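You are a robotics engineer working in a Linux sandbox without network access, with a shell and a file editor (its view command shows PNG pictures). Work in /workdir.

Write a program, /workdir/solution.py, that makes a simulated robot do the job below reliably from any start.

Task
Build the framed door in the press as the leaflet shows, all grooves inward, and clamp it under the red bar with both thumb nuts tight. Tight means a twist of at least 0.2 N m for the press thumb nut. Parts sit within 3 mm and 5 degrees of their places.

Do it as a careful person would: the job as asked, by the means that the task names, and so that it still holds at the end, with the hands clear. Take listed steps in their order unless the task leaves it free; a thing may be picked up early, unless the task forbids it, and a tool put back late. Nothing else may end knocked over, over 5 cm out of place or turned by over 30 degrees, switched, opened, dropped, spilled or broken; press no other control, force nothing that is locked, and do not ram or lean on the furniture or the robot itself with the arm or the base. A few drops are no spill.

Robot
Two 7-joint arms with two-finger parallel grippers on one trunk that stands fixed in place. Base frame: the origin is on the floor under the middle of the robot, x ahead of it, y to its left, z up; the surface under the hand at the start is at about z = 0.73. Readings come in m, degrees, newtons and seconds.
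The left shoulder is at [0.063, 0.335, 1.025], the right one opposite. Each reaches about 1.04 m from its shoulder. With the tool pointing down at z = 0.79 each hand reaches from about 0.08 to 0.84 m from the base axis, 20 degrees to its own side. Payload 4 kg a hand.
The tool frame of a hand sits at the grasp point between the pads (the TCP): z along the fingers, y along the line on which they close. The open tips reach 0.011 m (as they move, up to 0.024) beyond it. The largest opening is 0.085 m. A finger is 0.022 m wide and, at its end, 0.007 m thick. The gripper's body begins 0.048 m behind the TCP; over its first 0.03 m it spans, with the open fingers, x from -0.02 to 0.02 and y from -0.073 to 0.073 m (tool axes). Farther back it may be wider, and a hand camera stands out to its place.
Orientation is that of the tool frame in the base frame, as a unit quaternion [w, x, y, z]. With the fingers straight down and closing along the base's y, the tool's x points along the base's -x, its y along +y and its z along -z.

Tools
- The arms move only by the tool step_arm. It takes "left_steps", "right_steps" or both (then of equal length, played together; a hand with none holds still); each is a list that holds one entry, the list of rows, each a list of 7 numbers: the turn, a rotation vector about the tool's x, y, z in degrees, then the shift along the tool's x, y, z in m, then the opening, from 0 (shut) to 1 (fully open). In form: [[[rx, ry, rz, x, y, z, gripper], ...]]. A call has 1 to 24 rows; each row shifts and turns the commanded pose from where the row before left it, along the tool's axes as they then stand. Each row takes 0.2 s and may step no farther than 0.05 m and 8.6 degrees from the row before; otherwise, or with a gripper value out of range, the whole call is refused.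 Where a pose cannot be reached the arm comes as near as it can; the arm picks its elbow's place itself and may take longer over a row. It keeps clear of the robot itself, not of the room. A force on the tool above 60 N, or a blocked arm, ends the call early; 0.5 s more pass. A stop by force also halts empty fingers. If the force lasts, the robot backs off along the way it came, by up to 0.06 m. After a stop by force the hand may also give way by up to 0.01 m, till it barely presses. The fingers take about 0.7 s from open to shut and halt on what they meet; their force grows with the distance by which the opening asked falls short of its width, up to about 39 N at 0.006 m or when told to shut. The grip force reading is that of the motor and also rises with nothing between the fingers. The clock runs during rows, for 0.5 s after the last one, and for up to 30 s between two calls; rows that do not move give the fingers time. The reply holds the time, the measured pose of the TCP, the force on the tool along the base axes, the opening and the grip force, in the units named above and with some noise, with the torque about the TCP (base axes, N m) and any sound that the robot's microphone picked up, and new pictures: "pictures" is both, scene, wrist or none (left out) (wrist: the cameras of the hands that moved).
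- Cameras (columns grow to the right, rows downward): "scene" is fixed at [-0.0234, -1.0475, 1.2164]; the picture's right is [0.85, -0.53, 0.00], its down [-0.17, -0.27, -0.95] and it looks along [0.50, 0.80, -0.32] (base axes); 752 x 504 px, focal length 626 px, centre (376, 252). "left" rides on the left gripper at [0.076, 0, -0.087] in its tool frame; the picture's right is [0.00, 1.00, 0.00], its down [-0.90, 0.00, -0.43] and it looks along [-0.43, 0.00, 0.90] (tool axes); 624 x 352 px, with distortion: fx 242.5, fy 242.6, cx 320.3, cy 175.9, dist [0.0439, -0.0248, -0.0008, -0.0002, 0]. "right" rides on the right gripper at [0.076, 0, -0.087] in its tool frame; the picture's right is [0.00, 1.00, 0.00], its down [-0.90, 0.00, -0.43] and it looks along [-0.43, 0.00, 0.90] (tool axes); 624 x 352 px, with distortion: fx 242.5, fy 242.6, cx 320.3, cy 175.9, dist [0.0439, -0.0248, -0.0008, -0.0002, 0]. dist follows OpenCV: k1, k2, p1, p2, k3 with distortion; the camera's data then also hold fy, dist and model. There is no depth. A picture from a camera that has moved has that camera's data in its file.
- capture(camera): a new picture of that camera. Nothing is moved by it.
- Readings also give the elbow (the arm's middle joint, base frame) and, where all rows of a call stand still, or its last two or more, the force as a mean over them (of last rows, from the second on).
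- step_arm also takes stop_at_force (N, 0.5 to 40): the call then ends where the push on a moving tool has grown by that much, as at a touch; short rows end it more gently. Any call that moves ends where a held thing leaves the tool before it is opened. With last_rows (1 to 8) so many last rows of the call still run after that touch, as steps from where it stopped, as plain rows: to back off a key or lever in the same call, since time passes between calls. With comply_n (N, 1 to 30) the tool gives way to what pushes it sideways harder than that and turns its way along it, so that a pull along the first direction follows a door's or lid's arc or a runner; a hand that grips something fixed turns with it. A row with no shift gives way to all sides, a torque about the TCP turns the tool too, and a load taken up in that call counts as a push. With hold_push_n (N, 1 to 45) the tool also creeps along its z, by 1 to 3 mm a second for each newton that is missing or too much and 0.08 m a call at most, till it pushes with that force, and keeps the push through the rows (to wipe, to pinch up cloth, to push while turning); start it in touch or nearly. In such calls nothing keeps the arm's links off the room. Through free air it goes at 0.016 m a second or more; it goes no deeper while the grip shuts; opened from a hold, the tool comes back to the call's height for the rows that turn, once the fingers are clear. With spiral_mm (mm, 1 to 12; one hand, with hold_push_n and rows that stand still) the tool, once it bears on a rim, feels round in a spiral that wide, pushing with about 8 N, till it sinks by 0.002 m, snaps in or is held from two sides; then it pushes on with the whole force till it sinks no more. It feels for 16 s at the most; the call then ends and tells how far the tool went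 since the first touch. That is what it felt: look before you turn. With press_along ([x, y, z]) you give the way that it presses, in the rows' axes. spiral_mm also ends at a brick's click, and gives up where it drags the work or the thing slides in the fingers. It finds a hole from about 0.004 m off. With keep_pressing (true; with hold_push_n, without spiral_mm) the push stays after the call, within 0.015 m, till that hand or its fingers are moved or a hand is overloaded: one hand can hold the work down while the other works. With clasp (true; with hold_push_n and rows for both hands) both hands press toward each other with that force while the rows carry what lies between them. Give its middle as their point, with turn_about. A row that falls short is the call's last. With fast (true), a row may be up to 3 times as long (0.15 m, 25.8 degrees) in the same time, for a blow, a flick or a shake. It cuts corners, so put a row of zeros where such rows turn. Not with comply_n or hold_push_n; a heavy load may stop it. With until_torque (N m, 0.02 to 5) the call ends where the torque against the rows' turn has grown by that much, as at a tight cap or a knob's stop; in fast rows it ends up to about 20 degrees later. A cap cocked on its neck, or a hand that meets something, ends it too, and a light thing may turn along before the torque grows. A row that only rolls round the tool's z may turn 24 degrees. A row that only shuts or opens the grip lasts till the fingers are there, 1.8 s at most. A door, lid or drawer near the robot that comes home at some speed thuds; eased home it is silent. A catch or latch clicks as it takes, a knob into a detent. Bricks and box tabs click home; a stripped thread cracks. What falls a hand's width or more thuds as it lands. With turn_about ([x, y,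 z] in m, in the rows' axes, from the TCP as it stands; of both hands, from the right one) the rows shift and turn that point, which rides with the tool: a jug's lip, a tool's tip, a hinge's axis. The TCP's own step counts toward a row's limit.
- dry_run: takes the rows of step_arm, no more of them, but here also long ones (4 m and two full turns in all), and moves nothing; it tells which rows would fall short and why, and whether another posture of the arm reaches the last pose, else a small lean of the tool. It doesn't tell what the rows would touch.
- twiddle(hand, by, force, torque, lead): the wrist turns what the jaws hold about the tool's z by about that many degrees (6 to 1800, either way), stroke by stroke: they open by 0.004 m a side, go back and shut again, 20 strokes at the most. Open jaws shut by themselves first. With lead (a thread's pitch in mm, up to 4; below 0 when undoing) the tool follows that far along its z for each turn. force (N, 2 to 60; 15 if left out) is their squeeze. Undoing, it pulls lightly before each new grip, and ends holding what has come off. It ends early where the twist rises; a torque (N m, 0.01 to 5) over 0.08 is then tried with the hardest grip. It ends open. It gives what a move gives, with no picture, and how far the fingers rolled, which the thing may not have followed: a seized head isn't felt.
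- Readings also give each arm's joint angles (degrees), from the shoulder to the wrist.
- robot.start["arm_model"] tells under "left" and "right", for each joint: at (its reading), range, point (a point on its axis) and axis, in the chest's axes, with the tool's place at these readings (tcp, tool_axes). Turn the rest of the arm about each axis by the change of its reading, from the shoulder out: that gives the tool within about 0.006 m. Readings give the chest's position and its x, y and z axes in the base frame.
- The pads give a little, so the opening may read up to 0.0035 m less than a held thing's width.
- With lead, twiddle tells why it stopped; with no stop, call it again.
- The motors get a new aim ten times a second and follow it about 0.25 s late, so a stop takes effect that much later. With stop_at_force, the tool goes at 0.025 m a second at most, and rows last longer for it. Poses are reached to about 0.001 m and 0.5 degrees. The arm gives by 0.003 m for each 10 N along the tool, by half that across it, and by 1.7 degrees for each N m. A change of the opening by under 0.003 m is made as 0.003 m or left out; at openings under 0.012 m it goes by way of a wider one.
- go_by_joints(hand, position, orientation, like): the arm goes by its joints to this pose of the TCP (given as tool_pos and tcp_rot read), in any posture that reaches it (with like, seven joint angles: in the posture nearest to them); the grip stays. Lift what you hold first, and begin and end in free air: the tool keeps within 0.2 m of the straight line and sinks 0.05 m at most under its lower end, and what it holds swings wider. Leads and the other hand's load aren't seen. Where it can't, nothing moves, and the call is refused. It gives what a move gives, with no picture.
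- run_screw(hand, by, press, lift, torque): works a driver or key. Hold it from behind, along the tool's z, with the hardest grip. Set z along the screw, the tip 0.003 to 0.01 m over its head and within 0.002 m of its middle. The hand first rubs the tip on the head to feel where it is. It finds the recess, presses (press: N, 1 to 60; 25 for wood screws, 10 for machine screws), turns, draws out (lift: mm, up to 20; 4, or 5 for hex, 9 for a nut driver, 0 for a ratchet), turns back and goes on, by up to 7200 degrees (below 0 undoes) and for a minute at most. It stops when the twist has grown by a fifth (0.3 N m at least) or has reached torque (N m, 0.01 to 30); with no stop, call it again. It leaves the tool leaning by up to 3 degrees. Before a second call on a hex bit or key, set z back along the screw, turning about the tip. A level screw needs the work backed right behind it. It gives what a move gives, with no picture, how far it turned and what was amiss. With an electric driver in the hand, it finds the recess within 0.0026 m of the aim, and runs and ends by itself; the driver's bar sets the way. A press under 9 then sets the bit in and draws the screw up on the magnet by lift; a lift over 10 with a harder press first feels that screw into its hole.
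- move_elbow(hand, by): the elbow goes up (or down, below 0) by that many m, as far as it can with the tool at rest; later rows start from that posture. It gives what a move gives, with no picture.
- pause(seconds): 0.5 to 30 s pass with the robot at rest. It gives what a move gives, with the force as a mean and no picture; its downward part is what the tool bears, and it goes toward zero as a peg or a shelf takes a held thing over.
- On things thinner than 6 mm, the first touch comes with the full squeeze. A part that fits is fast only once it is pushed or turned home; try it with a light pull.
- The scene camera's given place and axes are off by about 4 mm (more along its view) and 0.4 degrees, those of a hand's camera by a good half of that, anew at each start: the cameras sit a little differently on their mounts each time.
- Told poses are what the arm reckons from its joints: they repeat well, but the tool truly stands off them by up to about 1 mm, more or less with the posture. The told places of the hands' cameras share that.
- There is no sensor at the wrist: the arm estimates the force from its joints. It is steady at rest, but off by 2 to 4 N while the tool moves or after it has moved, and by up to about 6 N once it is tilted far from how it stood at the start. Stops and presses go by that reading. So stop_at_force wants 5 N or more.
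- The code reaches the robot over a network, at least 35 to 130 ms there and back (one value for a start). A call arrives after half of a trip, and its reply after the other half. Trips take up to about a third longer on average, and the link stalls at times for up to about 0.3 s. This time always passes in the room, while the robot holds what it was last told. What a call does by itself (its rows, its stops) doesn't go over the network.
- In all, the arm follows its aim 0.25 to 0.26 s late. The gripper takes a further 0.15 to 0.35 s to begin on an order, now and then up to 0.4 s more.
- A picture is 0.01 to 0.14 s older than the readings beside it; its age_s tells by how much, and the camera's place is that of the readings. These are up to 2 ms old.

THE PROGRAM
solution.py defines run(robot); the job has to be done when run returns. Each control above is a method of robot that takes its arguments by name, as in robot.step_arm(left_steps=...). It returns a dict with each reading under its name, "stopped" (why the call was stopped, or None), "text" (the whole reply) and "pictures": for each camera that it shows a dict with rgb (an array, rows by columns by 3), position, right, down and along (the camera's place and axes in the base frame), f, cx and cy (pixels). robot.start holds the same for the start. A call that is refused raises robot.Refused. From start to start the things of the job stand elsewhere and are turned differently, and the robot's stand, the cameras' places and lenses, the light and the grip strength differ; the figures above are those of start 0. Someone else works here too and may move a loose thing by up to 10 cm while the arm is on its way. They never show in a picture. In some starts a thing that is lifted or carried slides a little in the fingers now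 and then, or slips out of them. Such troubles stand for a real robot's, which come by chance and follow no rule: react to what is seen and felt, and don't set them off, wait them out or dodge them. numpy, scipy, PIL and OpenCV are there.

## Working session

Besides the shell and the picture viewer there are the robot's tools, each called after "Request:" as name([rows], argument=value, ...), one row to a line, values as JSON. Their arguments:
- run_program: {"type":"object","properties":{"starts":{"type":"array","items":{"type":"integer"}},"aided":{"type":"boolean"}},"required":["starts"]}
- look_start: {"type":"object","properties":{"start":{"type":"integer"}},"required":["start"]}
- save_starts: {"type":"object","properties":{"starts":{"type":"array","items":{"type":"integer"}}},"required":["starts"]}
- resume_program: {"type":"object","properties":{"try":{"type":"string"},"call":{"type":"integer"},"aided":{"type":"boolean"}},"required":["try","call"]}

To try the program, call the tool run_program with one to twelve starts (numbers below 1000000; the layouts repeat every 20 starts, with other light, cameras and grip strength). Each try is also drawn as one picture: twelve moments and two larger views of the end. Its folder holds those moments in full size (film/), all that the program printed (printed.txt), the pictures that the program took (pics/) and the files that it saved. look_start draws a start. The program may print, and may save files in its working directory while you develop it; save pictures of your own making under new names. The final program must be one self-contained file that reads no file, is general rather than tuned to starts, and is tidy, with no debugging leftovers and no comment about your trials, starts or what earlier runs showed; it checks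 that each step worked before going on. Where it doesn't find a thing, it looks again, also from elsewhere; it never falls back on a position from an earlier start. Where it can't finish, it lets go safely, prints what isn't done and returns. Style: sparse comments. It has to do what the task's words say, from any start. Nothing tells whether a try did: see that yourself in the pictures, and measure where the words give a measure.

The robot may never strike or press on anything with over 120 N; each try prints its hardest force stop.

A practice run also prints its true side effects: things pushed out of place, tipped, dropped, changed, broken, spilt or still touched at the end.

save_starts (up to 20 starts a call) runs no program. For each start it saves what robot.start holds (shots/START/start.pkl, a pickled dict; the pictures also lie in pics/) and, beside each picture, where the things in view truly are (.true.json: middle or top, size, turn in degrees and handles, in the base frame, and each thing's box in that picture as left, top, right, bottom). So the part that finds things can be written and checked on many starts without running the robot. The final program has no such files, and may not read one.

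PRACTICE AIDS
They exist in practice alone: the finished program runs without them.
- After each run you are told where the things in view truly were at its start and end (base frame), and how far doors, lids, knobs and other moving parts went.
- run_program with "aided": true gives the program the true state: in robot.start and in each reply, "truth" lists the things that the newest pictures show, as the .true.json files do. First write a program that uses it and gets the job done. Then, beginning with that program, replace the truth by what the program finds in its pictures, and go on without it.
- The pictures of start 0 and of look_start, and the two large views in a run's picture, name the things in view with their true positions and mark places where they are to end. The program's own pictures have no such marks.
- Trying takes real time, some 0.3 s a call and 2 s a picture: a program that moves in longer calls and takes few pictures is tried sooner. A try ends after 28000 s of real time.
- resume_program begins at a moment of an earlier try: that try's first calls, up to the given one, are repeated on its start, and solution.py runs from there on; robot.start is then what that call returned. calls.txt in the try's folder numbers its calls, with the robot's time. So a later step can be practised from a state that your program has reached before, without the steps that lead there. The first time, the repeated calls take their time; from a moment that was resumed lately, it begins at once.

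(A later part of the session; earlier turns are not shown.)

```bash
cd /workdir && cat src/c_view.py src/d_search.py
```

```text
# ---------------------------------------------------------------- pictures

MOUNT = frame(np.array([[0, -0.9026, -0.4305], [1, 0, 0], [0, -0.4305, 0.9026]]), (0.076, 0, -0.087))


class View:
    """A picture with its lens, the told camera pose and the pixels that the fingers hide."""

    def __init__(self, name, picture, gap=None):
        self.name = name
        self.rgb = np.asarray(picture["rgb"], np.float32)
        self.height, self.width = self.rgb.shape[:2]
        u, _, vt = np.linalg.svd(np.c_[picture["right"], picture["down"], picture["along"]])
        self.told = frame(u @ vt, picture["position"])
        self.pose = self.told
        self.focal = np.array([picture["f"], picture.get("fy", picture["f"])], float)
        self.centre = np.array([picture["cx"], picture["cy"]], float) - 0.5
        self.dist = np.array(picture.get("dist", np.zeros(5)), float)
        self.cast, self.tones, self.screens = (0.0, 0.0), {}, []
        self.clear = np.ones((self.height, self.width), np.uint8)
        if gap is not None:
            self.mask_fingers(gap)

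    def mask_fingers(self, gap):
        g, tip = gap / 2, tip_reach(gap)
        pad = [(x, g + y, tip + z) for x in (-0.012, 0.012)
               for y, z in ((-0.0005, 0.001), (0.008, 0.001), (0.018, -0.039), (-0.0005, -0.039))]
        link = [(x, y, z) for x in (-0.012, 0.019)
                for y, z in ((g + 0.003, tip - 0.038), (g + 0.034, tip - 0.043), (0.066, -0.066), (0.009, -0.075))]
        for side, points in itertools.product((-1, 1), (pad, link)):
            outline = self.pixels(place(inv(MOUNT), np.array(points) * (1, side, 1)))
            cv2.fillConvexPoly(self.clear, cv2.convexHull(np.round(outline).astype(np.int32)), 0)
        self.clear[-14:] = 0
        self.clear = cv2.erode(self.clear, np.ones((7, 7), np.uint8))

    def pixels(self, points):
        """Pixels of points given in the camera's frame."""
        xy = points[..., :2] / np.maximum(points[..., 2:], 1e-3)
        x, y = xy[..., 0], xy[..., 1]
        k1, k2, p1, p2, k3 = self.dist
        r2 = np.minimum(x * x + y * y, 2.8)
        gain = 1 + r2 * (k1 + r2 * (k2 + r2 * k3))
        x, y = np.clip(x, -3, 3), np.clip(y, -3, 3)
        bent = np.stack([2 * p1 * x * y + p2 * (r2 + 2 * x * x), p1 * (r2 + 2 * y * y) + 2 * p2 * x * y], -1)
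        return (xy * gain[..., None] + bent) * self.focal + self.centre

    def project(self, points):
        return self.pixels(place(inv(self.pose), points))

    def rays(self, pixels):
        pixels = np.asarray(pixels, float)
        ray = np.concatenate([(pixels - self.centre) / self.focal, np.ones(pixels.shape[:-1] + (1,))], -1)
        for _ in range(8):
            ray[..., :2] += (pixels - self.pixels(ray)) / self.focal
        return ray @ self.pose[:3, :3].T

    def on_plane(self, pixels, z):
        ray, eye = self.rays(pixels), self.pose[:3, 3]
        return eye + ray * ((z - eye[2]) / np.minimum(ray[..., 2:], -1e-3))

    def shows(self, pixels, margin=4):
        u, v = np.round(pixels[..., 0]).astype(int), np.round(pixels[..., 1]).astype(int)
        inside = (u >= margin) & (u < self.width - margin) & (v >= margin) & (v < self.height - margin)
        return inside & (self.clear[np.clip(v, 0, self.height - 1), np.clip(u, 0, self.width - 1)] > 0)


def hidden(eye, points, things, halo=0.0):
    """Which points lie behind one of the (shape, pose) things, seen from eye, or far behind and within halo (rad) of it."""
    out = np.zeros(len(points), bool)
    for shape, pose in things:
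        back = inv(pose)
        start = place(back, eye)
        way = place(back, points) - start
        way[np.abs(way) < 1e-9] = 1e-9
        length = np.linalg.norm(way, axis=1)
        for lo, hi in shape.boxes:
            wider = halo * np.linalg.norm(np.clip(start, lo, hi) - start)
            for more, behind in ((-0.0004, 0.003), (wider, 0.03))[:1 + (halo > 0)]:
                a, b = (lo - more - start) / way, (hi + more - start) / way
                enter, leave = np.minimum(a, b).max(1), np.maximum(a, b).min(1)
                out |= (enter < leave) & (leave > 0) & ((1 - enter) * length > behind)
    return out


def visible(view, camera, shape, pose, others=()):
    """Indices of the samples that the view shows, with their pixels and the edge normals there."""
    relative = inv(camera) @ pose
    eye = inv(relative)[:3, 3]
    rows = shape.samples(eye)
    toward = unit(eye - rows[:, :3])
    facing = np.maximum((toward * rows[:, 6:9]).sum(1), (toward * rows[:, 9:12]).sum(1))
    points = place(relative, rows[:, :3])
    pixels = view.pixels(points)
    along = view.pixels(place(relative, rows[:, :3] + 1e-4 * rows[:, 3:6])) - pixels
    squashed = np.linalg.norm(along, axis=1) < 0.25e-4 * view.focal[0] / np.maximum(points[:, 2], 1e-3)
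    index = np.flatnonzero((facing > 0.03) & (points[:, 2] > 0.02) & view.shows(pixels) & ~squashed)
    for things, halo in (([(shape, pose), *view.screens], 0), (others, 3 / view.focal[0])):
        index = index[~hidden(camera[:3, 3], place(pose, rows[index, :3]), things, halo)] if len(index) else index
    return index, pixels[index], unit(along[index])[:, ::-1] * (1, -1), rows[index, 12]


def edge_profile(view, pixels, normals, radius):
    """Colour change per pixel across the edge, in half-pixel steps out to radius."""
    offsets = np.arange(-2 * int(radius + 2.5), 2 * int(radius + 2.5) + 1) / 2
    line = pixels[:, None] + normals[:, None] * offsets[:, None]
    along = (normals[:, ::-1] * (1, -1))[:, None]
    colours = sum(cv2.remap(view.rgb, (line + s * along).astype(np.float32), None, cv2.INTER_CUBIC,
                            borderMode=cv2.BORDER_REPLICATE) for s in (-0.8, 0, 0.8)) / 3
    slope = ndimage.gaussian_filter1d(np.sqrt(np.maximum(colours, 0) + 40) * 26, 1.1, axis=1, order=1) * 2
    return offsets, np.linalg.norm(slope, axis=2)


def edge_offsets(view, pixels, normals, radius):
    """Distance along each normal to the likeliest edge, and that edge's strength (0 where there is none)."""
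    if not len(pixels):
        return np.zeros(0), np.zeros(0)
    offsets, strength = edge_profile(view, pixels, normals, radius)
    left, middle, right = strength[:, :-2], strength[:, 1:-1], strength[:, 2:]
    offsets = offsets[1:-1]
    peak = (middle >= left) & (middle > right) & (np.abs(offsets) <= radius)
    best = np.argmax(peak * np.sqrt(middle) * np.exp(-0.5 * (offsets / radius) ** 2 * 2), 1)
    a, b, c, found = (m[np.arange(len(best)), best] for m in (left, middle, right, peak))
    return offsets[best] + 0.25 * (a - c) / np.minimum(a - 2 * b + c, -1e-6) * found, b * found


class Fit:
    """Result of adjust: the values, their scatter, and per sight the share of samples that lie on an edge."""

    def __init__(self, values, scatter, seen, matched):
        self.values, self.scatter = values, scatter
        self.seen, self.matched = np.array(seen), np.array(matched)
        self.share = self.matched.sum() / max(self.seen.sum(), 1)


def adjust(sights, sigma, radii=(5, 3, 2, 1.5), others=(), start=None):
    """Fits values so that model edges meet picture edges.

    sights(values) lists (view, camera pose, shape, pose); sigma is each value's leeway about zero.
    """
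    sigma = np.asarray(sigma, float)
    values = np.zeros(len(sigma)) if start is None else np.array(start, float)
    steps = np.minimum(sigma, 1.0) * 1e-3

    def misses(x, matches):
        out = []
        for (view, camera, shape, pose), (index, target, normals, _) in zip(sights(x), matches):
            relative = inv(camera) @ pose
            points = shape.samples(inv(relative)[:3, 3])[index, :3]
            out.append(((view.pixels(place(relative, points)) - target) * normals).sum(1))
        return np.concatenate(out)

    for radius in radii:
        matches, current = [], sights(values)
        for view, camera, shape, pose in current:
            rest = [(s, p) for v, _, s, p in current if v is view and p is not pose]
            index, pixels, normals, weight = visible(view, camera, shape, pose, [*others, *rest])
            offset, strength = edge_offsets(view, pixels, normals, radius)
            trust = weight * np.clip((strength - 3) / 15, 0, 1)
            matches.append((index, pixels + normals * offset[:, None], normals, trust))
        trust = np.concatenate([m[3] for m in matches])
        miss = misses(values, matches)
        slopes = np.array([(misses(values + d, matches) - miss) / d.sum() for d in np.diag(steps)]).T
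        change = np.zeros(len(values))
        for scale in np.geomspace(radius, max(0.2 * radius, 0.35), 6):
            weight = trust / (1 + ((miss + slopes @ change) / scale) ** 2) ** 2 / 0.5 ** 2
            normal = slopes.T @ (slopes * weight[:, None]) + np.diag(sigma ** -2)
            change = -np.linalg.solve(normal, slopes.T @ (weight * miss) + values / sigma ** 2)
        values = values + change
    good = np.split((np.abs(miss + slopes @ change) < 0.8) & (trust > 0.03),
                    np.cumsum([len(m[0]) for m in matches])[:-1])
    return Fit(values, np.sqrt(np.diag(np.linalg.inv(normal))), [len(g) for g in good], [g.sum() for g in good])


# ---------------------------------------------------------------- finding things

def hues(view):
    light = np.log(cv2.GaussianBlur(view.rgb, (0, 0), 0.8) + 8)
    return light[..., 0] - light[..., 1], light[..., 1] - light[..., 2]


def bench_hue(view, z):
    """Red and yellow cast of the green bench in this camera."""
    grid = np.stack(np.meshgrid(np.arange(0.3, 0.75, 0.005), np.arange(-0.55, 0.45, 0.005), [z]), -1).reshape(-1, 3)
    pixels = view.project(grid)
    u, v = np.round(pixels[view.shows(pixels)]).astype(int).T
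    red, yellow = (h[v, u] for h in hues(view))
    warm = yellow > np.median(yellow) - 0.15
    green = warm & (red <= np.percentile(red[warm], 35))
    return np.median(red[green]), np.median(yellow[green])


def ramp(x, lo, hi):
    return np.clip((x - lo) / (hi - lo), 0, 1)


def tone_map(view, tone):
    """How well each pixel has the named colour, from 0 to 1."""
    if tone not in view.tones:
        red, yellow = (h - c for h, c in zip(hues(view), view.cast))
        match = {
            "wood": lambda: ramp(red, 0.09, 0.16) * ramp(red, 0.68, 0.58) * ramp(yellow, 0.58, 0.48) * ramp(yellow, -0.04, 0.02),
            "dark wood": lambda: ramp(red, 0.27, 0.36) * ramp(yellow, 0.08, 0.14) * ramp(yellow, 0.62, 0.5),
            "red": lambda: ramp(red, 0.45, 0.6) * ramp(yellow, 0.3, 0.2),
            "brass": lambda: ramp(yellow, 0.3, 0.42) * ramp(yellow - red, 0.03, 0.13),
            "blue": lambda: ramp(yellow, -0.14, -0.24),
            "white": lambda: ramp(red, 0.01, 0.05) * ramp(red, 0.22, 0.16) * ramp(yellow, 0.08, 0.03) * ramp(yellow, -0.2, -0.14),
            "green": lambda: ramp(red, 0.14, 0.1) * ramp(yellow, -0.16, -0.1),
        }[tone]()
        view.tones[tone] = match.astype(np.float32)
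    return view.tones[tone]


def tone_share(views, shape, pose, others=()):
    """Mean colour match of a thing's spots over the views that show them."""
    points, values = place(pose, shape.spots), []
    for view in views:
        pixels = view.project(points)
        u, v = np.round(pixels[view.shows(pixels) & ~hidden(view.pose[:3, 3], points, others)]).astype(int).T
        values += list(tone_map(view, shape.tone)[v, u])
    return np.mean(values) if values else 0.0


class Plan:
    """The views, laid onto level planes over a patch of the bench."""

    def __init__(self, views, lo, hi, cell):
        self.views, self.cell = views, cell
        self.xs, self.ys = (np.arange(a, b, cell) for a, b in zip(lo, hi))
        self.cache = {}

    def lookups(self, z):
        key = round(z, 3)
        if key not in self.cache:
            rough = np.stack(np.meshgrid(self.xs[0] + 4 * self.cell * np.arange(len(self.xs) // 4 + 2),
                                         self.ys[0] + 4 * self.cell * np.arange(len(self.ys) // 4 + 2),
                                         [z], indexing="ij"), -1)[:, :, 0]
            fine = np.stack(np.meshgrid(np.arange(len(self.ys)) / 4, np.arange(len(self.xs)) / 4), -1)
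            self.cache[key] = []
            for view in self.views:
                pixels = cv2.remap(view.project(rough).astype(np.float32), fine.astype(np.float32), None, cv2.INTER_LINEAR)
                seen = view.shows(pixels) & (view.pose[2, 3] > z + 0.04)
                if seen.any():
                    self.cache[key].append((view, pixels, seen))
        return self.cache[key]

    def mean(self, z, layer, unseen):
        total, count = unseen * 0.2, np.full((len(self.xs), len(self.ys)), 0.2, np.float32)
        for view, pixels, seen in self.lookups(z):
            total, count = total + layer(view, pixels) * seen, count + seen
        return (total / count).astype(np.float32)

    def tone(self, z, tone, unseen=0.6):
        return self.mean(z, lambda view, pixels: cv2.remap(tone_map(view, tone), pixels, None, cv2.INTER_LINEAR), unseen)

    def edges(self, z, bins):
        """Edge strength for each direction of the edge."""
        def layer(view, pixels):
            flat = cv2.remap(cv2.GaussianBlur(np.sqrt(view.rgb + 40) * 26, (0, 0), 0.6), pixels, None, cv2.INTER_LINEAR)
            gx, gy = (cv2.Sobel(flat, cv2.CV_32F, *d, scale=1 / 8) for d in ((0, 1), (1, 0)))
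            xx, xy, yy = (gx * gx).sum(2), (gx * gy).sum(2), (gy * gy).sum(2)
            power = xx + yy + 1e-6
            strength = ramp(np.sqrt(power), 2, 12)
            return np.array([strength * (0.5 + ((yy - xx) * np.cos(a) / 2 - xy * np.sin(a)) / power) ** 3
                             for a in np.arange(bins, dtype=np.float32) * 2 * np.pi / bins])
        return self.mean(z, layer, 0.25) * np.ones((bins, 1, 1), np.float32)


def candidates(views, shape, rest, lo, hi, yaws, count=4, cell=0.002, edge_z=None):
    """Likeliest poses of a thing that lies as rest does, shifted into the patch lo..hi and turned by one of yaws."""
    bins = 12
    points, tangents = place(rest, shape.rows[:, :3]), shape.rows[:, 3:6] @ rest[:3, :3].T
    edge_z = points[:, 2].max() if edge_z is None else edge_z
    keep = np.flatnonzero((np.abs(points[:, 2] - edge_z) < 0.0008) & (np.abs(tangents[:, 2]) < 0.1))
    keep = keep[np.linspace(0, len(keep) - 1, min(len(keep), 120)).astype(int)]
    points, tangents, spots = points[keep], tangents[keep], place(rest, shape.spots)
    pad = int(np.linalg.norm(np.r_[points, spots][:, :2], axis=1).max() / cell) + 2
    plan = Plan(views, np.array(lo) - pad * cell, np.array(hi) + pad * cell, cell)
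    tones = {z: plan.tone(z, shape.tone) for z in set(spots[:, 2].round(3))}
    edges = ndimage.gaussian_filter(plan.edges(edge_z, bins), (0, 0.6, 0.6))
    nx, ny = len(plan.xs) - 2 * pad, len(plan.ys) - 2 * pad
    best, best_yaw = np.zeros((nx, ny)), np.zeros((nx, ny))
    for yaw in yaws:
        spin = turn(EZ, yaw)
        cells = np.round(place(spin, spots)[:, :2] / cell).astype(int) + pad
        colour = sum(tones[z][i:i + nx, j:j + ny] for (i, j), z in zip(cells, spots[:, 2].round(3))) / len(spots)
        i, j = np.nonzero(colour > max(0.62, colour.max() - 0.3))
        cells = np.round(place(spin, points)[:, :2] / cell).astype(int) + pad
        heading = np.round((np.degrees(np.arctan2(tangents[:, 1], tangents[:, 0])) + yaw) / 180 * bins).astype(int) % bins
        score = edges[heading, i[:, None] + cells[:, 0], j[:, None] + cells[:, 1]].mean(1) * colour[i, j] ** 2
        better = score > best[i, j]
        best[i[better], j[better]], best_yaw[i[better], j[better]] = score[better], yaw
    i, j = np.nonzero((best > 0) & (best == ndimage.maximum_filter(best, 7)))
    order = np.argsort(-best[i, j])[:count]
    return [level(plan.xs[a + pad], plan.ys[b + pad], 0, best_yaw[a, b]) @ rest for a, b in zip(i[order], j[order])]


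def refine(views, shape, pose, others=(), leeway=(0.004, 0.004, 0.001, 0.01, 0.01, 4), radii=(4, 3, 2, 1.5)):
    """Edge fit of a pose; leeway is given along and about the base axes."""
    def at(x):
        return moved(shift(*pose[:3, 3]) @ twist([0, 0, 0, *x[3:]]) @ frame(pose[:3, :3]), x[:3])

    views = [v for v in views if len(visible(v, v.pose, shape, pose, others)[0]) > 8]
    if not views:
        return pose, Fit(np.zeros(6), np.array(leeway), [0], [0])
    fit = adjust(lambda x: [(v, v.pose, shape, at(x)) for v in views], leeway, radii, others)
    return at(fit.values), fit


def edge_tensor(view):
    """Per pixel, the squares and the product of the x and y parts of an edge's normal, scaled by its strength up to 1."""
    if "edges" not in view.tones:
        light = cv2.GaussianBlur(np.sqrt(view.rgb + 40) * 26, (0, 0), 0.7)
        gx, gy = (cv2.Sobel(light, cv2.CV_32F, *d, scale=1 / 8) for d in ((1, 0), (0, 1)))
        tensor = np.stack([(gx * gx).sum(2), 2 * (gx * gy).sum(2), (gy * gy).sum(2)], -1)
        power = tensor[..., :1] + tensor[..., 2:] + 1e-6
        view.tones["edges"] = cv2.GaussianBlur(tensor * ramp(np.sqrt(power), 2, 12) / power * view.clear[..., None], (0, 0), 0.9)
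    return view.tones["edges"]


def pose_scores(views, shape, poses, usual, others=()):
    """For poses near the usual one: how well the outline meets edges in the pictures while the flat faces meet none."""
    poses, score, total = np.array(poses, np.float32), np.zeros(len(poses)), 30
    for view in views:
        eye, relative = place(inv(usual), view.pose[:3, 3]), inv(view.pose).astype(np.float32) @ poses
        index, _, normals, weight = visible(view, view.pose, shape, usual, others)
        keep = np.unique(np.linspace(0, len(index) - 1, min(len(index), 110)).astype(int))
        (nx, ny), flat = normals[keep].T, shape.flat_points(eye, view.focal[0])
        flat = flat[~hidden(view.pose[:3, 3], place(usual, flat), [*others, *view.screens], 3 / view.focal[0])]
        points = np.r_[shape.samples(eye)[index[keep], :3], flat].astype(np.float32)
        weights = np.r_[np.c_[nx * nx - 0.3, nx * ny, ny * ny - 0.3] * weight[keep, None], np.tile([-FLAT, 0, -FLAT], (len(flat), 1))]
        if len(keep):
            pixels = view.pixels(np.einsum("pij,sj->psi", relative[:, :3, :3], points) + relative[:, None, :3, 3])
            score += (cv2.remap(edge_tensor(view), pixels.astype(np.float32), None, cv2.INTER_LINEAR) * weights).sum((1, 2))
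            total += len(keep)
    return score / total


FLAT = 1.0
```

```bash
cd /workdir && cat src/d_stray.py src/e_space.py
```

```text
def stray_map(view, tone, things, floor):
    """Per pixel, what speaks for (above 0) or against a part of this colour that is none of the (shape, pose) things."""
    grid = np.stack(np.meshgrid(np.arange(0, view.width, 2), np.arange(0, view.height, 2)), -1)
    ground, covers = view.on_plane(grid, floor).reshape(-1, 3), []
    alike = [tone == "wood" if s in (PRESS, HOLDER) else s is LEAFLET or s.tone[-4:] == tone[-4:] for s, _ in things]
    for kind in (True, False):
        cover = hidden(view.pose[:3, 3], ground, [thing for thing, a in zip(things, alike) if a == kind])
        covers.append(cv2.dilate(cv2.resize(np.float32(cover).reshape(grid.shape[:2]), (view.width, view.height)), None))
    match = tone_map(view, tone)
    return match * (1 - covers[0]) * (1 - 0.4 * covers[1]) - (1 - match) * (1.5 - 1.2 * np.maximum(*covers))


def stray_volume(views, tone, things, grid):
    """The same for each point of a grid whose last axis runs up from the bench."""
    maps, volume = [stray_map(view, tone, things, grid[0, 0, 0, 2]) for view in views], []
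    for points in grid:
        values = [sampled(view, image, points)[0] for view, image in zip(views, maps)]
        volume.append(np.sum(values, 0) / (np.sum(np.abs(values), 0) + 2))
    volume = np.array(volume)
    likely = np.nonzero(volume > -0.6)
    for shape, pose in things:
        inside = box_distance(place(inv(pose), grid[likely]).T, np.array(shape.boxes)) < -0.001
        volume[likely] = np.where(inside, -0.2 if shape is HOLDER else -0.6, volume[likely])
    return volume


def sampled(view, image, points):
    """The image's values where the view shows the points (0 elsewhere), and where it does."""
    pixels = view.project(points)
    shown = view.shows(pixels)
    u, v = np.moveaxis(np.round(pixels).astype(int) * shown[..., None], -1, 0)
    return (image[v, u].T * shown.T).T, shown


def placed(poses, points):
    return points @ poses[:, :3, :3].transpose(0, 2, 1) + poses[:, None, :3, 3]


def outline_scores(views, rows, poses):
    """For any poses: how well the edge samples that face the cameras meet edges in the pictures."""
    points, ahead = placed(poses, rows[:, :3]), placed(poses, rows[:, :3] + 1e-3 * rows[:, 3:6])
    normals = [placed(poses, rows[:, i:i + 3]) - poses[:, None, :3, 3] for i in (6, 9)]
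    total, count = 0, 2 * len(rows)
    for view in views:
        toward = view.pose[:3, 3] - points
        tensor, shown = sampled(view, edge_tensor(view), points)
        shown &= np.maximum(*((toward * n).sum(-1) for n in normals)) > 0
        ny, nx = np.moveaxis(unit(view.project(ahead) - view.project(points)), -1, 0)
        meet = tensor[..., 0] * (nx * nx - 0.3) - tensor[..., 1] * nx * ny + tensor[..., 2] * (ny * ny - 0.3)
        total, count = total + (meet * shown).sum(1), count + shown.sum(1)
    return total / count


def climb(poses, score, size, steps, rng):
    """Nudges each pose at random by about each of steps (m), keeps what scores better, and returns the poses, best first."""
    scale = np.r_[1, 1, 1, 2 / np.hypot(np.roll(size, 1), np.roll(size, 2))]
    best = score(poses)
    for step in steps:
        nudges = rng.normal(size=(len(poses), 6)) * scale * step * (rng.uniform(size=(len(poses), 6)) < 0.5)
        tried = poses @ frames(Rotation.from_rotvec(nudges[:, 3:]), nudges[:, :3])
        scores = score(tried)
        poses, best = np.where((scores > best)[:, None, None], tried, poses), np.maximum(scores, best)
    return poses[np.argsort(-best)]


def strays(views, shape, things, lo, hi, cell=0.004):
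    """Likeliest poses of a part that lies anyhow in the box lo..hi and is none of the (shape, pose) things."""
    rng, size = np.random.default_rng(len(views)), shape.hi - shape.lo
    grid = np.stack(np.meshgrid(*(np.arange(a, b, cell) for a, b in zip(lo, hi)), indexing="ij"), -1)
    volume = stray_volume(views, shape.tone, things, grid)
    body = np.array(list(itertools.product(*(np.linspace(-0.36, 0.36, int(2.2 + s / 0.025)) * s for s in size))))
    rows = shape.rows[np.abs(shape.rows[:, 6:9] - shape.rows[:, 9:12]).sum(1) > 0.1]
    rows = rows[rng.permutation(len(rows))[:70]]

    def filled(poses):
        return ndimage.map_coordinates(volume, ((placed(poses, body) - lo) / cell).T, order=1, cval=-1).mean(0)

    labels, count = ndimage.label(ndimage.binary_dilation(volume > 0.25))
    weight, found = np.maximum(volume, 0) ** 2, []
    for label in 1 + np.argsort(-ndimage.sum_labels(weight, labels, 1 + np.arange(count)))[:5]:
        blob = labels == label
        seeds = rng.choice(grid[blob], 1200, p=weight[blob] / weight[blob].sum())
        near = [view for view in views if view.shows(view.project(seeds)).any()]
        poses = climb(frames(Rotation.random(len(seeds), rng), seeds), filled, size, np.geomspace(size.max() / 5, 0.003, 60), rng)
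        for number, step in ((300, 0.004), (60, 0.002)):
            poses = climb(poses[:number], lambda p: filled(p) + OUTLINE * outline_scores(near, rows, p), size,
                          np.geomspace(step, step / 3, 50), rng)
        kept = []
        for pose in poses:
            if all(np.abs(np.abs(place(inv(other) @ pose, body)) - np.abs(body)).max() > 0.004 for other in kept):
                kept.append(pose)
        found += kept[:4]
    return found


OUTLINE = 3.0

# ---------------------------------------------------------------- free space
# A stance is the tool's (x, y, z, azimuth, lean), as downward takes them.

WRIST, UPPER_ARM, FOREARM = 0.3095, 0.4208, 0.3143
SEEN_ROOM, MARGIN = 0.025, 0.021
STANCE_SCALE = np.array([1, 1, 1, 0.004, 0.005])


def pose_of(stance):
    return downward(stance[:3], stance[3], stance[4])


def stance_of(pose, near=0.0):
    azimuth = near + wrap(np.degrees(np.arctan2(pose[0, 1], -pose[1, 1])) - near)
    outward = turn(EZ, azimuth)[:3, 0]
    return np.r_[pose[:3, 3], azimuth, np.degrees(np.arctan2(-pose[:3, 2] @ outward, -pose[2, 2]))]


def raised(stance, by):
    return stance + np.array([0, 0, by, 0, 0])


def span(a, b):
    return np.linalg.norm((b - a) * STANCE_SCALE, axis=-1)


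def between(a, b):
    return np.linspace(a, b, int(span(a, b) / 0.012) + 2)[1:]


def hand_boxes(gap):
    """Corners (lo, hi) of boxes that hold the hand, in the tool frame."""
    g, tip = gap / 2, tip_reach(gap)
    boxes = [((-0.02, -0.045, -0.1), (0.02, 0.045, -0.044)), ((-0.056, -0.018, -0.122), (-0.028, 0.018, -0.079)),
             ((0.058, -0.017, -0.118), (0.1, 0.017, -0.08)), ((0.03, -0.012, -0.127), (0.08, 0.012, -0.1)),
             ((0.03, -0.048, -0.164), (0.081, 0.048, -0.133))]
    for x, y0, y1, z0, z1 in ((0.011, g, g + 0.008, tip - 0.04, tip), (0.011, g, g + 0.014, tip - 0.04, tip - 0.006),
                              (0.015, g, g + 0.035, -0.045, tip - 0.04), (0.02, g, max(0.068, g + 0.035), -0.096, -0.034)):
        boxes += [((-x, y0, z0), (x, y1, z1)), ((-x, -y1, z0), (x, -y0, z1))]
    return np.array(boxes)


def box_distance(points, boxes):
    """Distance from each point (3 by n) to the nearest of the boxes; below 0 where it is inside."""
    x, y, z = (np.maximum(boxes[:, :1, i] - points[i], points[i] - boxes[:, 1:, i]) for i in range(3))
    outside = np.sqrt(np.maximum(x, 0) ** 2 + np.maximum(y, 0) ** 2 + np.maximum(z, 0) ** 2)
    return (outside + np.minimum(np.maximum(np.maximum(x, y), z), 0)).min(0)


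def rod_distance(points, a, b, radius):
    points, way = points - a[:, None], b - a
    off = points - way[:, None] * np.clip(way @ points / (way @ way), 0, 1)
    return np.sqrt(off[0] ** 2 + off[1] ** 2 + off[2] ** 2) - radius


def corners(boxes):
    return np.vstack([list(itertools.product(*box.T)) for box in boxes])


def skin(boxes, spacing):
    """Points over the faces of the boxes."""
    points = []
    for lo, hi in boxes:
        grid = np.stack(np.meshgrid(*(np.linspace(a, b, int((b - a) / spacing) + 2) for a, b in zip(lo, hi))), -1)
        grid = grid.reshape(-1, 3)
        points.append(grid[(np.isclose(grid, lo) | np.isclose(grid, hi)).any(1)])
    return np.vstack(points)


class Space:
    """Where one arm may go, with its fingers at gap and a load (boxes in the tool frame) between them."""

    def __init__(self, arm, clouds, floor, wall, gap, load=()):
        self.arm, self.floor, self.wall = arm, floor, wall
        points = np.vstack([np.zeros((0, 3)), *clouds])
        order = np.argsort(points[:, 2])
        self.points = np.ascontiguousarray(points[order].T, np.float32)
        self.owners = np.r_[np.repeat(np.arange(len(clouds)), [len(c) for c in clouds])[order], len(clouds), len(clouds) + 1]
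        self.boxes = np.array([*hand_boxes(gap), *load], np.float32)
        self.corners = corners(self.boxes)
        self.lo, self.hi = self.corners.min(0) - SEEN_ROOM, self.corners.max(0) + SEEN_ROOM

    def distances(self, pose):
        """How far the hand and forearm are from each point, then from the bench and the wall, up to SEEN_ROOM."""
        outer, back = place(pose, self.corners), inv(pose).astype(np.float32)
        wrist = pose[:3, 3] - WRIST * pose[:3, 2]
        elbow = wrist - FOREARM * self.arm.forearm(wrist)
        lowest = outer[:, 2].min()
        low, high = np.searchsorted(self.points[2], np.float32([lowest - SEEN_ROOM, min(wrist[2], elbow[2]) - 0.075]))
        room = np.full(self.points.shape[1] + 2, SEEN_ROOM, np.float32)
        room[high:-2] = rod_distance(self.points[:, high:], wrist, elbow, 0.05)
        room[-2:] = lowest - self.floor, self.wall - max(outer[:, 0].max(), wrist[0] + 0.05)
        x, y, z = local = back[:3, :3] @ self.points[:, low:] + back[:3, 3:]
        near = np.flatnonzero((x > self.lo[0]) & (x < self.hi[0]) & (y > self.lo[1]) & (y < self.hi[1]) & (z < self.hi[2]))
        local = local[:, near]
        hand = np.minimum(box_distance(local, self.boxes), rod_distance(local, -0.125 * EZ, -WRIST * EZ, 0.04))
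        room[low + near] = np.minimum(room[low + near], hand)
        return np.minimum(room, SEEN_ROOM)

    def clearance(self, pose):
        return float(self.distances(pose).min())

    def nearness(self, stance):
        """For each point, how near the hand is to the thing that it belongs to."""
        room = np.full(self.owners[-1] + 1, SEEN_ROOM, np.float32)
        np.minimum.at(room, self.owners, self.distances(pose_of(stance)))
        return room[self.owners]

    def route(self, start, goal, cruise=0.0):
        """Stances from start to goal, if possible at height cruise, or None. Only what is near at an end may be near."""
        ends = [(end, self.nearness(end) - 0.002, min(self.arm.ease(end), 0) - 1e-6) for end in (start, goal)]

        def free(stance):
            need, slack = MARGIN, 0
            for end, room, ease in ends:
                away = span(stance, end)
                need = np.minimum(need, room + 0.2 * max(away - 0.03, 0))
                slack = min(slack, ease + 0.5 * max(away - 0.05, 0))
            return self.arm.ease(stance) >= slack and (self.distances(pose_of(stance)) >= need).all()

        def joined(a, b):
            stances = between(a, b)
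            return all(free(s) for s in (*stances[4::6], *stances))

        def climb(rises):
            return sum(by + 3 * max(cruise - end[2] - by, 0) for end, by in zip((start, goal), rises))

        rng, cruise = np.random.default_rng(1), cruise * (np.linalg.norm((goal - start)[:2]) > 0.05)
        for a, b in sorted(itertools.product((0, 0.04, 0.09, 0.15, 0.22), repeat=2), key=climb):
            chain = [start] + [raised(end, by) for end, by in ((start, a), (goal, b)) if by] + [goal]
            if all(map(joined, chain, chain[1:])):
                return chain[1:]
        chain = explore(start, goal, free, rng)
        for _ in range(150 if chain else 0):
            i, j = sorted(rng.choice(len(chain) - 1, 2))
            a, b = (chain[k] + rng.uniform() * (chain[k + 1] - chain[k]) for k in (i, j))
            shorter = chain[:i + 1] + [a, b] + chain[j + 1:]
            if effort(shorter) < effort(chain) and joined(a, b):
                chain = shorter
        return chain and chain[1:]


def effort(chain):
    return sum(span(a, b) + 0.01 for a, b in zip(chain, chain[1:]))


def explore(start, goal, free, rng):
    """Grows a tree of free stances from each end till they meet; returns the chain through both, or None."""
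    trees = [[[start]], [[goal]]]

    def grow(tree, target, steps):
        branch = tree[np.argmin(span(np.array([b[-1] for b in tree]), target))]
        passed = list(itertools.takewhile(free, between(branch[-1], target)[:steps]))
        tree += [branch + [stance] for stance in passed[::-5][::-1]]
        return bool(passed)

    for i in range(1500):
        here, there = trees[i % 2], trees[1 - i % 2]
        target = here[rng.integers(len(here))][-1] + rng.normal(size=5) * (0.12, 0.12, 0.1, 35, 15) + (0, 0, 0.04, 0, 0)
        target[4] = np.clip(target[4], -55, 55)
        if grow(here, target, 10) and grow(there, here[-1][-1], None) and span(here[-1][-1], there[-1][-1]) < 1e-9:
            return trees[0][-1] + trees[1][-1][-2::-1]
    return None
```

```bash
cd /workdir && cat src/f_arm.py src/i_steps.py
```

```text
# ---------------------------------------------------------------- an arm

FULL_GAP = 0.085


def nearest_on(poses, pose):
    """The point of a string of poses that lies nearest to pose."""
    way = [blend(a, b, s) for a, b in zip(poses, poses[1:]) for s in np.linspace(0, 1, 21)]
    return min(way, key=lambda p: np.linalg.norm(untwist(inv(p) @ pose) * (1, 1, 1, 0.001, 0.001, 0.001)))


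class Arm:
    """Moves one hand to absolute poses and keeps its latest readings."""

    def __init__(self, robot, name):
        self.robot, self.name = robot, name
        self.side = 1 if name == "left" else -1
        self.shoulder = np.add(robot.start["chest position"], robot.start["arm_model"][name]["point"][1])
        self.offset, self.camera_error = np.zeros(3), np.eye(4)
        self.opening, self.cast = FULL_GAP, (0.0, 0.0)
        self.load, self.shunned = None, []
        self.read(robot.start)
        self.aim, self.lens = self.tool, self.view

    def read(self, reply):
        w, x, y, z = reply[self.name + "_tcp_rot"]
        self.tool = frame(Rotation.from_quat([x, y, z, w]).as_matrix(), reply[self.name + "_tool_pos"] + self.offset)
        self.gap, self.force = reply[self.name + "_finger_gap"], np.array(reply[self.name + "_wrist_force"])
        self.joints, self.elbow = reply[self.name + "_joint angles"], np.array(reply[self.name + "_elbow"])
        self.reply = reply
        self.stopped = reply.get("stopped") or reply.get(self.name + " hand out of reach, approached as far as the arm can")
        picture = reply.get("pictures", {}).get(self.name)
        self.view = None
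        if picture is not None:
            self.view = View(self.name, picture, self.gap)
            self.tool = frame(self.view.told[:3, :3] @ MOUNT[:3, :3].T, self.tool[:3, 3])
            self.view.tool, self.view.cast = self.tool, self.cast
            self.view.pose = self.tool @ MOUNT @ self.camera_error
        self.stance = stance_of(self.tool, self.unwound_azimuth(stance_of(self.tool)) - self.side * self.joints[6])

    def call(self, control, **arguments):
        try:
            self.read(getattr(self.robot, control)(**arguments))
        except self.robot.Refused as refusal:
            raise Trouble("the robot refused: %s" % refusal) from None

    def unwound_azimuth(self, stance):
        """The azimuth at which the last joint stands at the middle of its travel."""
        wrist = pose_of(stance)[:3] @ (0, 0, -WRIST, 1)
        return np.degrees(np.arctan2(*(wrist - self.shoulder)[1::-1])) + 180 + self.side * 165

    def unwound(self, stance):
        """The same stance with the azimuth that lies within the last joint's travel."""
        middle = self.unwound_azimuth(stance)
        return np.r_[stance[:3], middle + wrap(stance[3] - middle), stance[4]]

    def forearm(self, wrist):
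        """The way from the raised elbow to the wrist."""
        length = np.linalg.norm(wrist - self.shoulder)
        along = (wrist - self.shoulder) / length
        sag = np.arccos(np.clip((length ** 2 + FOREARM ** 2 - UPPER_ARM ** 2) / (2 * length * FOREARM), -1, 1))
        return along * np.cos(sag) - unit(EZ - along * along[2]) * np.sin(sag)

    def ease(self, stance):
        """How far (about in m) a stance is from the arm's limits; below 0 it is out of reach."""
        pose = pose_of(stance)
        wrist = pose[:3, 3] - WRIST * pose[:3, 2]
        reach = wrist - self.shoulder
        length = np.linalg.norm(reach)
        bend = np.degrees(np.arccos(np.clip(self.forearm(wrist) @ pose[:3, 2], -1, 1)))
        wound = stance[3] - np.degrees(np.arctan2(reach[1], reach[0])) - 180 - self.side * 165
        return min(length - 0.27, 0.724 - length, (112 - bend) * 0.004, (181 - abs(wound)) * 0.002, reach[0] - 0.1)

    def over(self, stance, rise):
        """The stance raised by rise, and by a little more if the arm reaches that."""
        higher = raised(stance, rise + 0.013)
        return higher if self.ease(higher) > 0 else raised(stance, rise)

    def body(self):
        """The hand and forearm as solids."""
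        hand, forearm = Shape(), Shape()
        hand.boxes = [*hand_boxes(self.gap), np.array([(-0.042, -0.042, -WRIST - 0.05), (0.042, 0.042, -0.1)])]
        wrist = place(self.tool, -WRIST * EZ)
        along = unit(self.elbow - wrist)
        across = unit(np.cross(along, EY))
        forearm.solid((-0.045, -0.045, 0), (0.045, 0.045, FOREARM + 0.05))
        return [(hand, self.tool), (forearm, frame(np.c_[across, np.cross(along, across), along], wrist))]

    def steps(self, poses):
        rows, last = [], self.aim
        for pose in poses:
            d = untwist(inv(last) @ pose)
            rows.append([*map(float, d[3:]), *map(float, d[:3]), min(self.opening / FULL_GAP, 1.0)])
            last = pose
        return {self.name + "_steps": [rows]}

    def play(self, poses, look=False, touching=False, **options):
        """One row for each pose. Returns why it stopped or fell short, or None."""
        poses = list(poses) + [poses[-1]] * (2 if look else 0)
        while poses:
            part, poses = poses[:24], poses[24:]
            travel = np.linalg.norm(untwist(inv(self.aim) @ part[-1]) * (1, 1, 1, 0.004, 0.004, 0.004))
            self.call("step_arm", **self.steps(part), **options, pictures="wrist" if look and not poses else "none")
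            miss = untwist(inv(part[-1]) @ self.tool)
            if not self.stopped:
                self.aim = part[-1]
                if not touching and np.linalg.norm(miss[:3]) < 0.004 and np.linalg.norm(miss[3:]) < 1.5:
                    self.aim = blend(self.aim, self.tool, float(np.clip(0.15 + 3 * travel, 0, 0.6)))
            elif "row's line" in self.stopped:
                self.aim = nearest_on([self.aim, *part], self.tool)
            else:
                self.aim = self.tool
            if self.load and self.gap < self.load.width - 0.003:
                hand, self.load = self.load, None
                hand.thing.pose = hand.part()
                raise Trouble("the %s slipped out of the fingers" % hand.thing.name)
            if self.stopped:
                return self.stopped
        return None

    def towards(self, goal, step=0.02):
        d = untwist(inv(self.aim) @ goal)
        count = int(max(np.linalg.norm(d[:3]) / step, np.linalg.norm(d[3:]) / min(6.0, step * 600)) - 1e-6) + 1
        return [blend(self.aim, goal, (i + 1) / count) for i in range(count)]

    def line(self, goal, step=0.02, **options):
        """Straight to a pose nearby."""
        return self.play(self.towards(goal, step), **options)

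    def path(self, stances, step=0.036, degrees=7.5, pauses=1):
        last = stance_of(self.aim, self.stance[3])
        poses = self.towards(pose_of(last)) if abs(self.aim[2, 1]) > 0.03 else []
        for stance in stances:
            count = int(max(np.linalg.norm((stance - last)[:3]) / step, np.linalg.norm((stance - last)[3:]) / degrees)) + 1
            poses += [pose_of(last)] * pauses * bool(poses) + [pose_of(s) for s in np.linspace(last, stance, count + 1)[1:]]
            last = stance
        return poses

    def falls_short(self, stances):
        """The robot's own word on a string of stances: why it would fall short, or None."""
        try:
            return self.robot.dry_run(**self.steps(self.path(stances, 0.2, 35, 0)[:24])).get(self.name + " hand would fall short")
        except self.robot.Refused:
            return None

    def push(self, home, limit, beyond=0.0015):
        """Presses straight down, keeping side forces off, till the tool rests at height home or bears limit (N).

        Returns whether it met something firm.
        """
        start, rest, base = self.tool[:3, 3], self.force * (1, 1, 0), self.aim
        inward = unit((self.shoulder - start) * (1, 1, 0))
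        sunk, last = np.zeros(3), np.inf
        for _ in range(30):
            force, z = self.force - rest, self.tool[2, 3]
            if force[2] > limit - 2 or z < home - beyond or (z < home + 0.001 and last - z < 0.0005 and force[2] > 12):
                break
            down, last = np.clip((limit - force[2]) / 2500, 0.002, 0.006), z
            sunk += (0.6 * (start - self.tool[:3, 3]) + force / 4000) * (1, 1, 0) + down * (0.25 * inward - EZ)
            stopped = self.play([blend(self.aim, moved(base, sunk), 0.5), moved(base, sunk)], touching=True)
            trace(self, start, sunk, home)
            if stopped:
                break
        firm = self.force[2] > 12
        self.line(moved(base, EZ * (self.tool[2, 3] - base[2, 3])), 0.008, touching=True)
        return firm

    def wound(self, degrees):
        """Whether the upper arm is rolled by more than so much from the posture with the elbow up."""
        return abs(self.joints[2]) > degrees

    def unwind(self, stance):
        """Goes by the joints to a stance high over the bench, in the usual posture."""
        pose = pose_of(stance)
        x, y, z, w = Rotation.from_matrix(pose[:3, :3]).as_quat()
        self.call("go_by_joints", hand=self.name, position=(pose[:3, 3] - self.offset).tolist(), orientation=[w, x, y, z],
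                  like=[-28, 12, 0, 76, 0, 92, 127])
        self.aim = self.tool

    def set_gap(self, opening, **options):
        self.opening = opening
        return self.play([self.aim], **options)

    def look(self):
        self.play([self.aim], look=True, touching=True)
        return self.view

    def twiddle(self, degrees, torque, pitch):
        """Turns what stands between the fingers. Returns the twist (N m) that ended it, or 0."""
        self.load = None
        self.call("twiddle", hand=self.name, by=degrees, force=30, torque=torque, lead=pitch * 1000 * np.sign(degrees))
        self.aim, self.opening = self.tool, self.gap
        say('twiddle', self.reply.get("fingers rolled"), self.stopped, mm([self.tool[2, 3] - 0.969]))
        told = re.search(r"([\d.]+) N m", self.stopped or "")
        return torque if "torque asked for" in (self.stopped or "") else float(told.group(1)) if told else 0.0


# ---------------------------------------------------------------- the leaflet's steps

class Step:
    """A part and its home in the press's frame.

    It slides in by entry and counts as caught once it is in by bite. A tight fit is pushed with push (N).
    A guided part is lowered all the way by the hand, and may hang on an edge at the height ledge.
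    """

    def __init__(self, label, name, u, z, entry, yaw=0, bite=0.0035, push=0, guided=False, ledge=0.0):
        self.label, self.name, self.home = label, name, level(u, 0, z, yaw)
        self.entry, self.bite, self.push, self.guided, self.ledge = entry, bite, push, guided, ledge
        self.leans = [0] if name == "nut" else ANY_LEAN


DOOR_H, ENDS = 2 * STILE_H + RAIL_H, (("right", -1), ("left", 1))
STEPS = [
    Step("lower stile", "lower stile", 0, STILE_H / 2, GUIDE_H, bite=0.0015),
    *(Step(f"lower {end} tenon", "tenon", a * MORTISE_U, STILE_H, TENON_H / 2, push=17) for end, a in ENDS),
    *(Step(f"{end} rail", "rail", a * RAIL_U, STILE_H + RAIL_H / 2, TENON_H / 2, 90 + 90 * a, push=20) for end, a in ENDS),
    Step("panel", "panel", 0, STILE_H - PANEL_SUNK + PANEL_H / 2, RAIL_H + PANEL_SUNK, guided=True, ledge=PANEL_SUNK),
    *(Step(f"upper {end} tenon", "tenon", a * MORTISE_U, STILE_H + RAIL_H, TENON_H / 2, push=17) for end, a in ENDS),
    Step("upper stile", "upper stile", 0, DOOR_H - STILE_H / 2, TENON_H / 2, guided=True, ledge=PANEL_H - PANEL_SUNK - RAIL_H),
    Step("red bar", "bar", 0, DOOR_H + BAR_H / 2, STUD_H - DOOR_H, guided=True),
    *(Step(f"{end} nut", "nut", a * POST_U, DOOR_H + BAR_H + NUT_H / 2, STUD_H - DOOR_H - BAR_H) for end, a in ENDS),
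]
```

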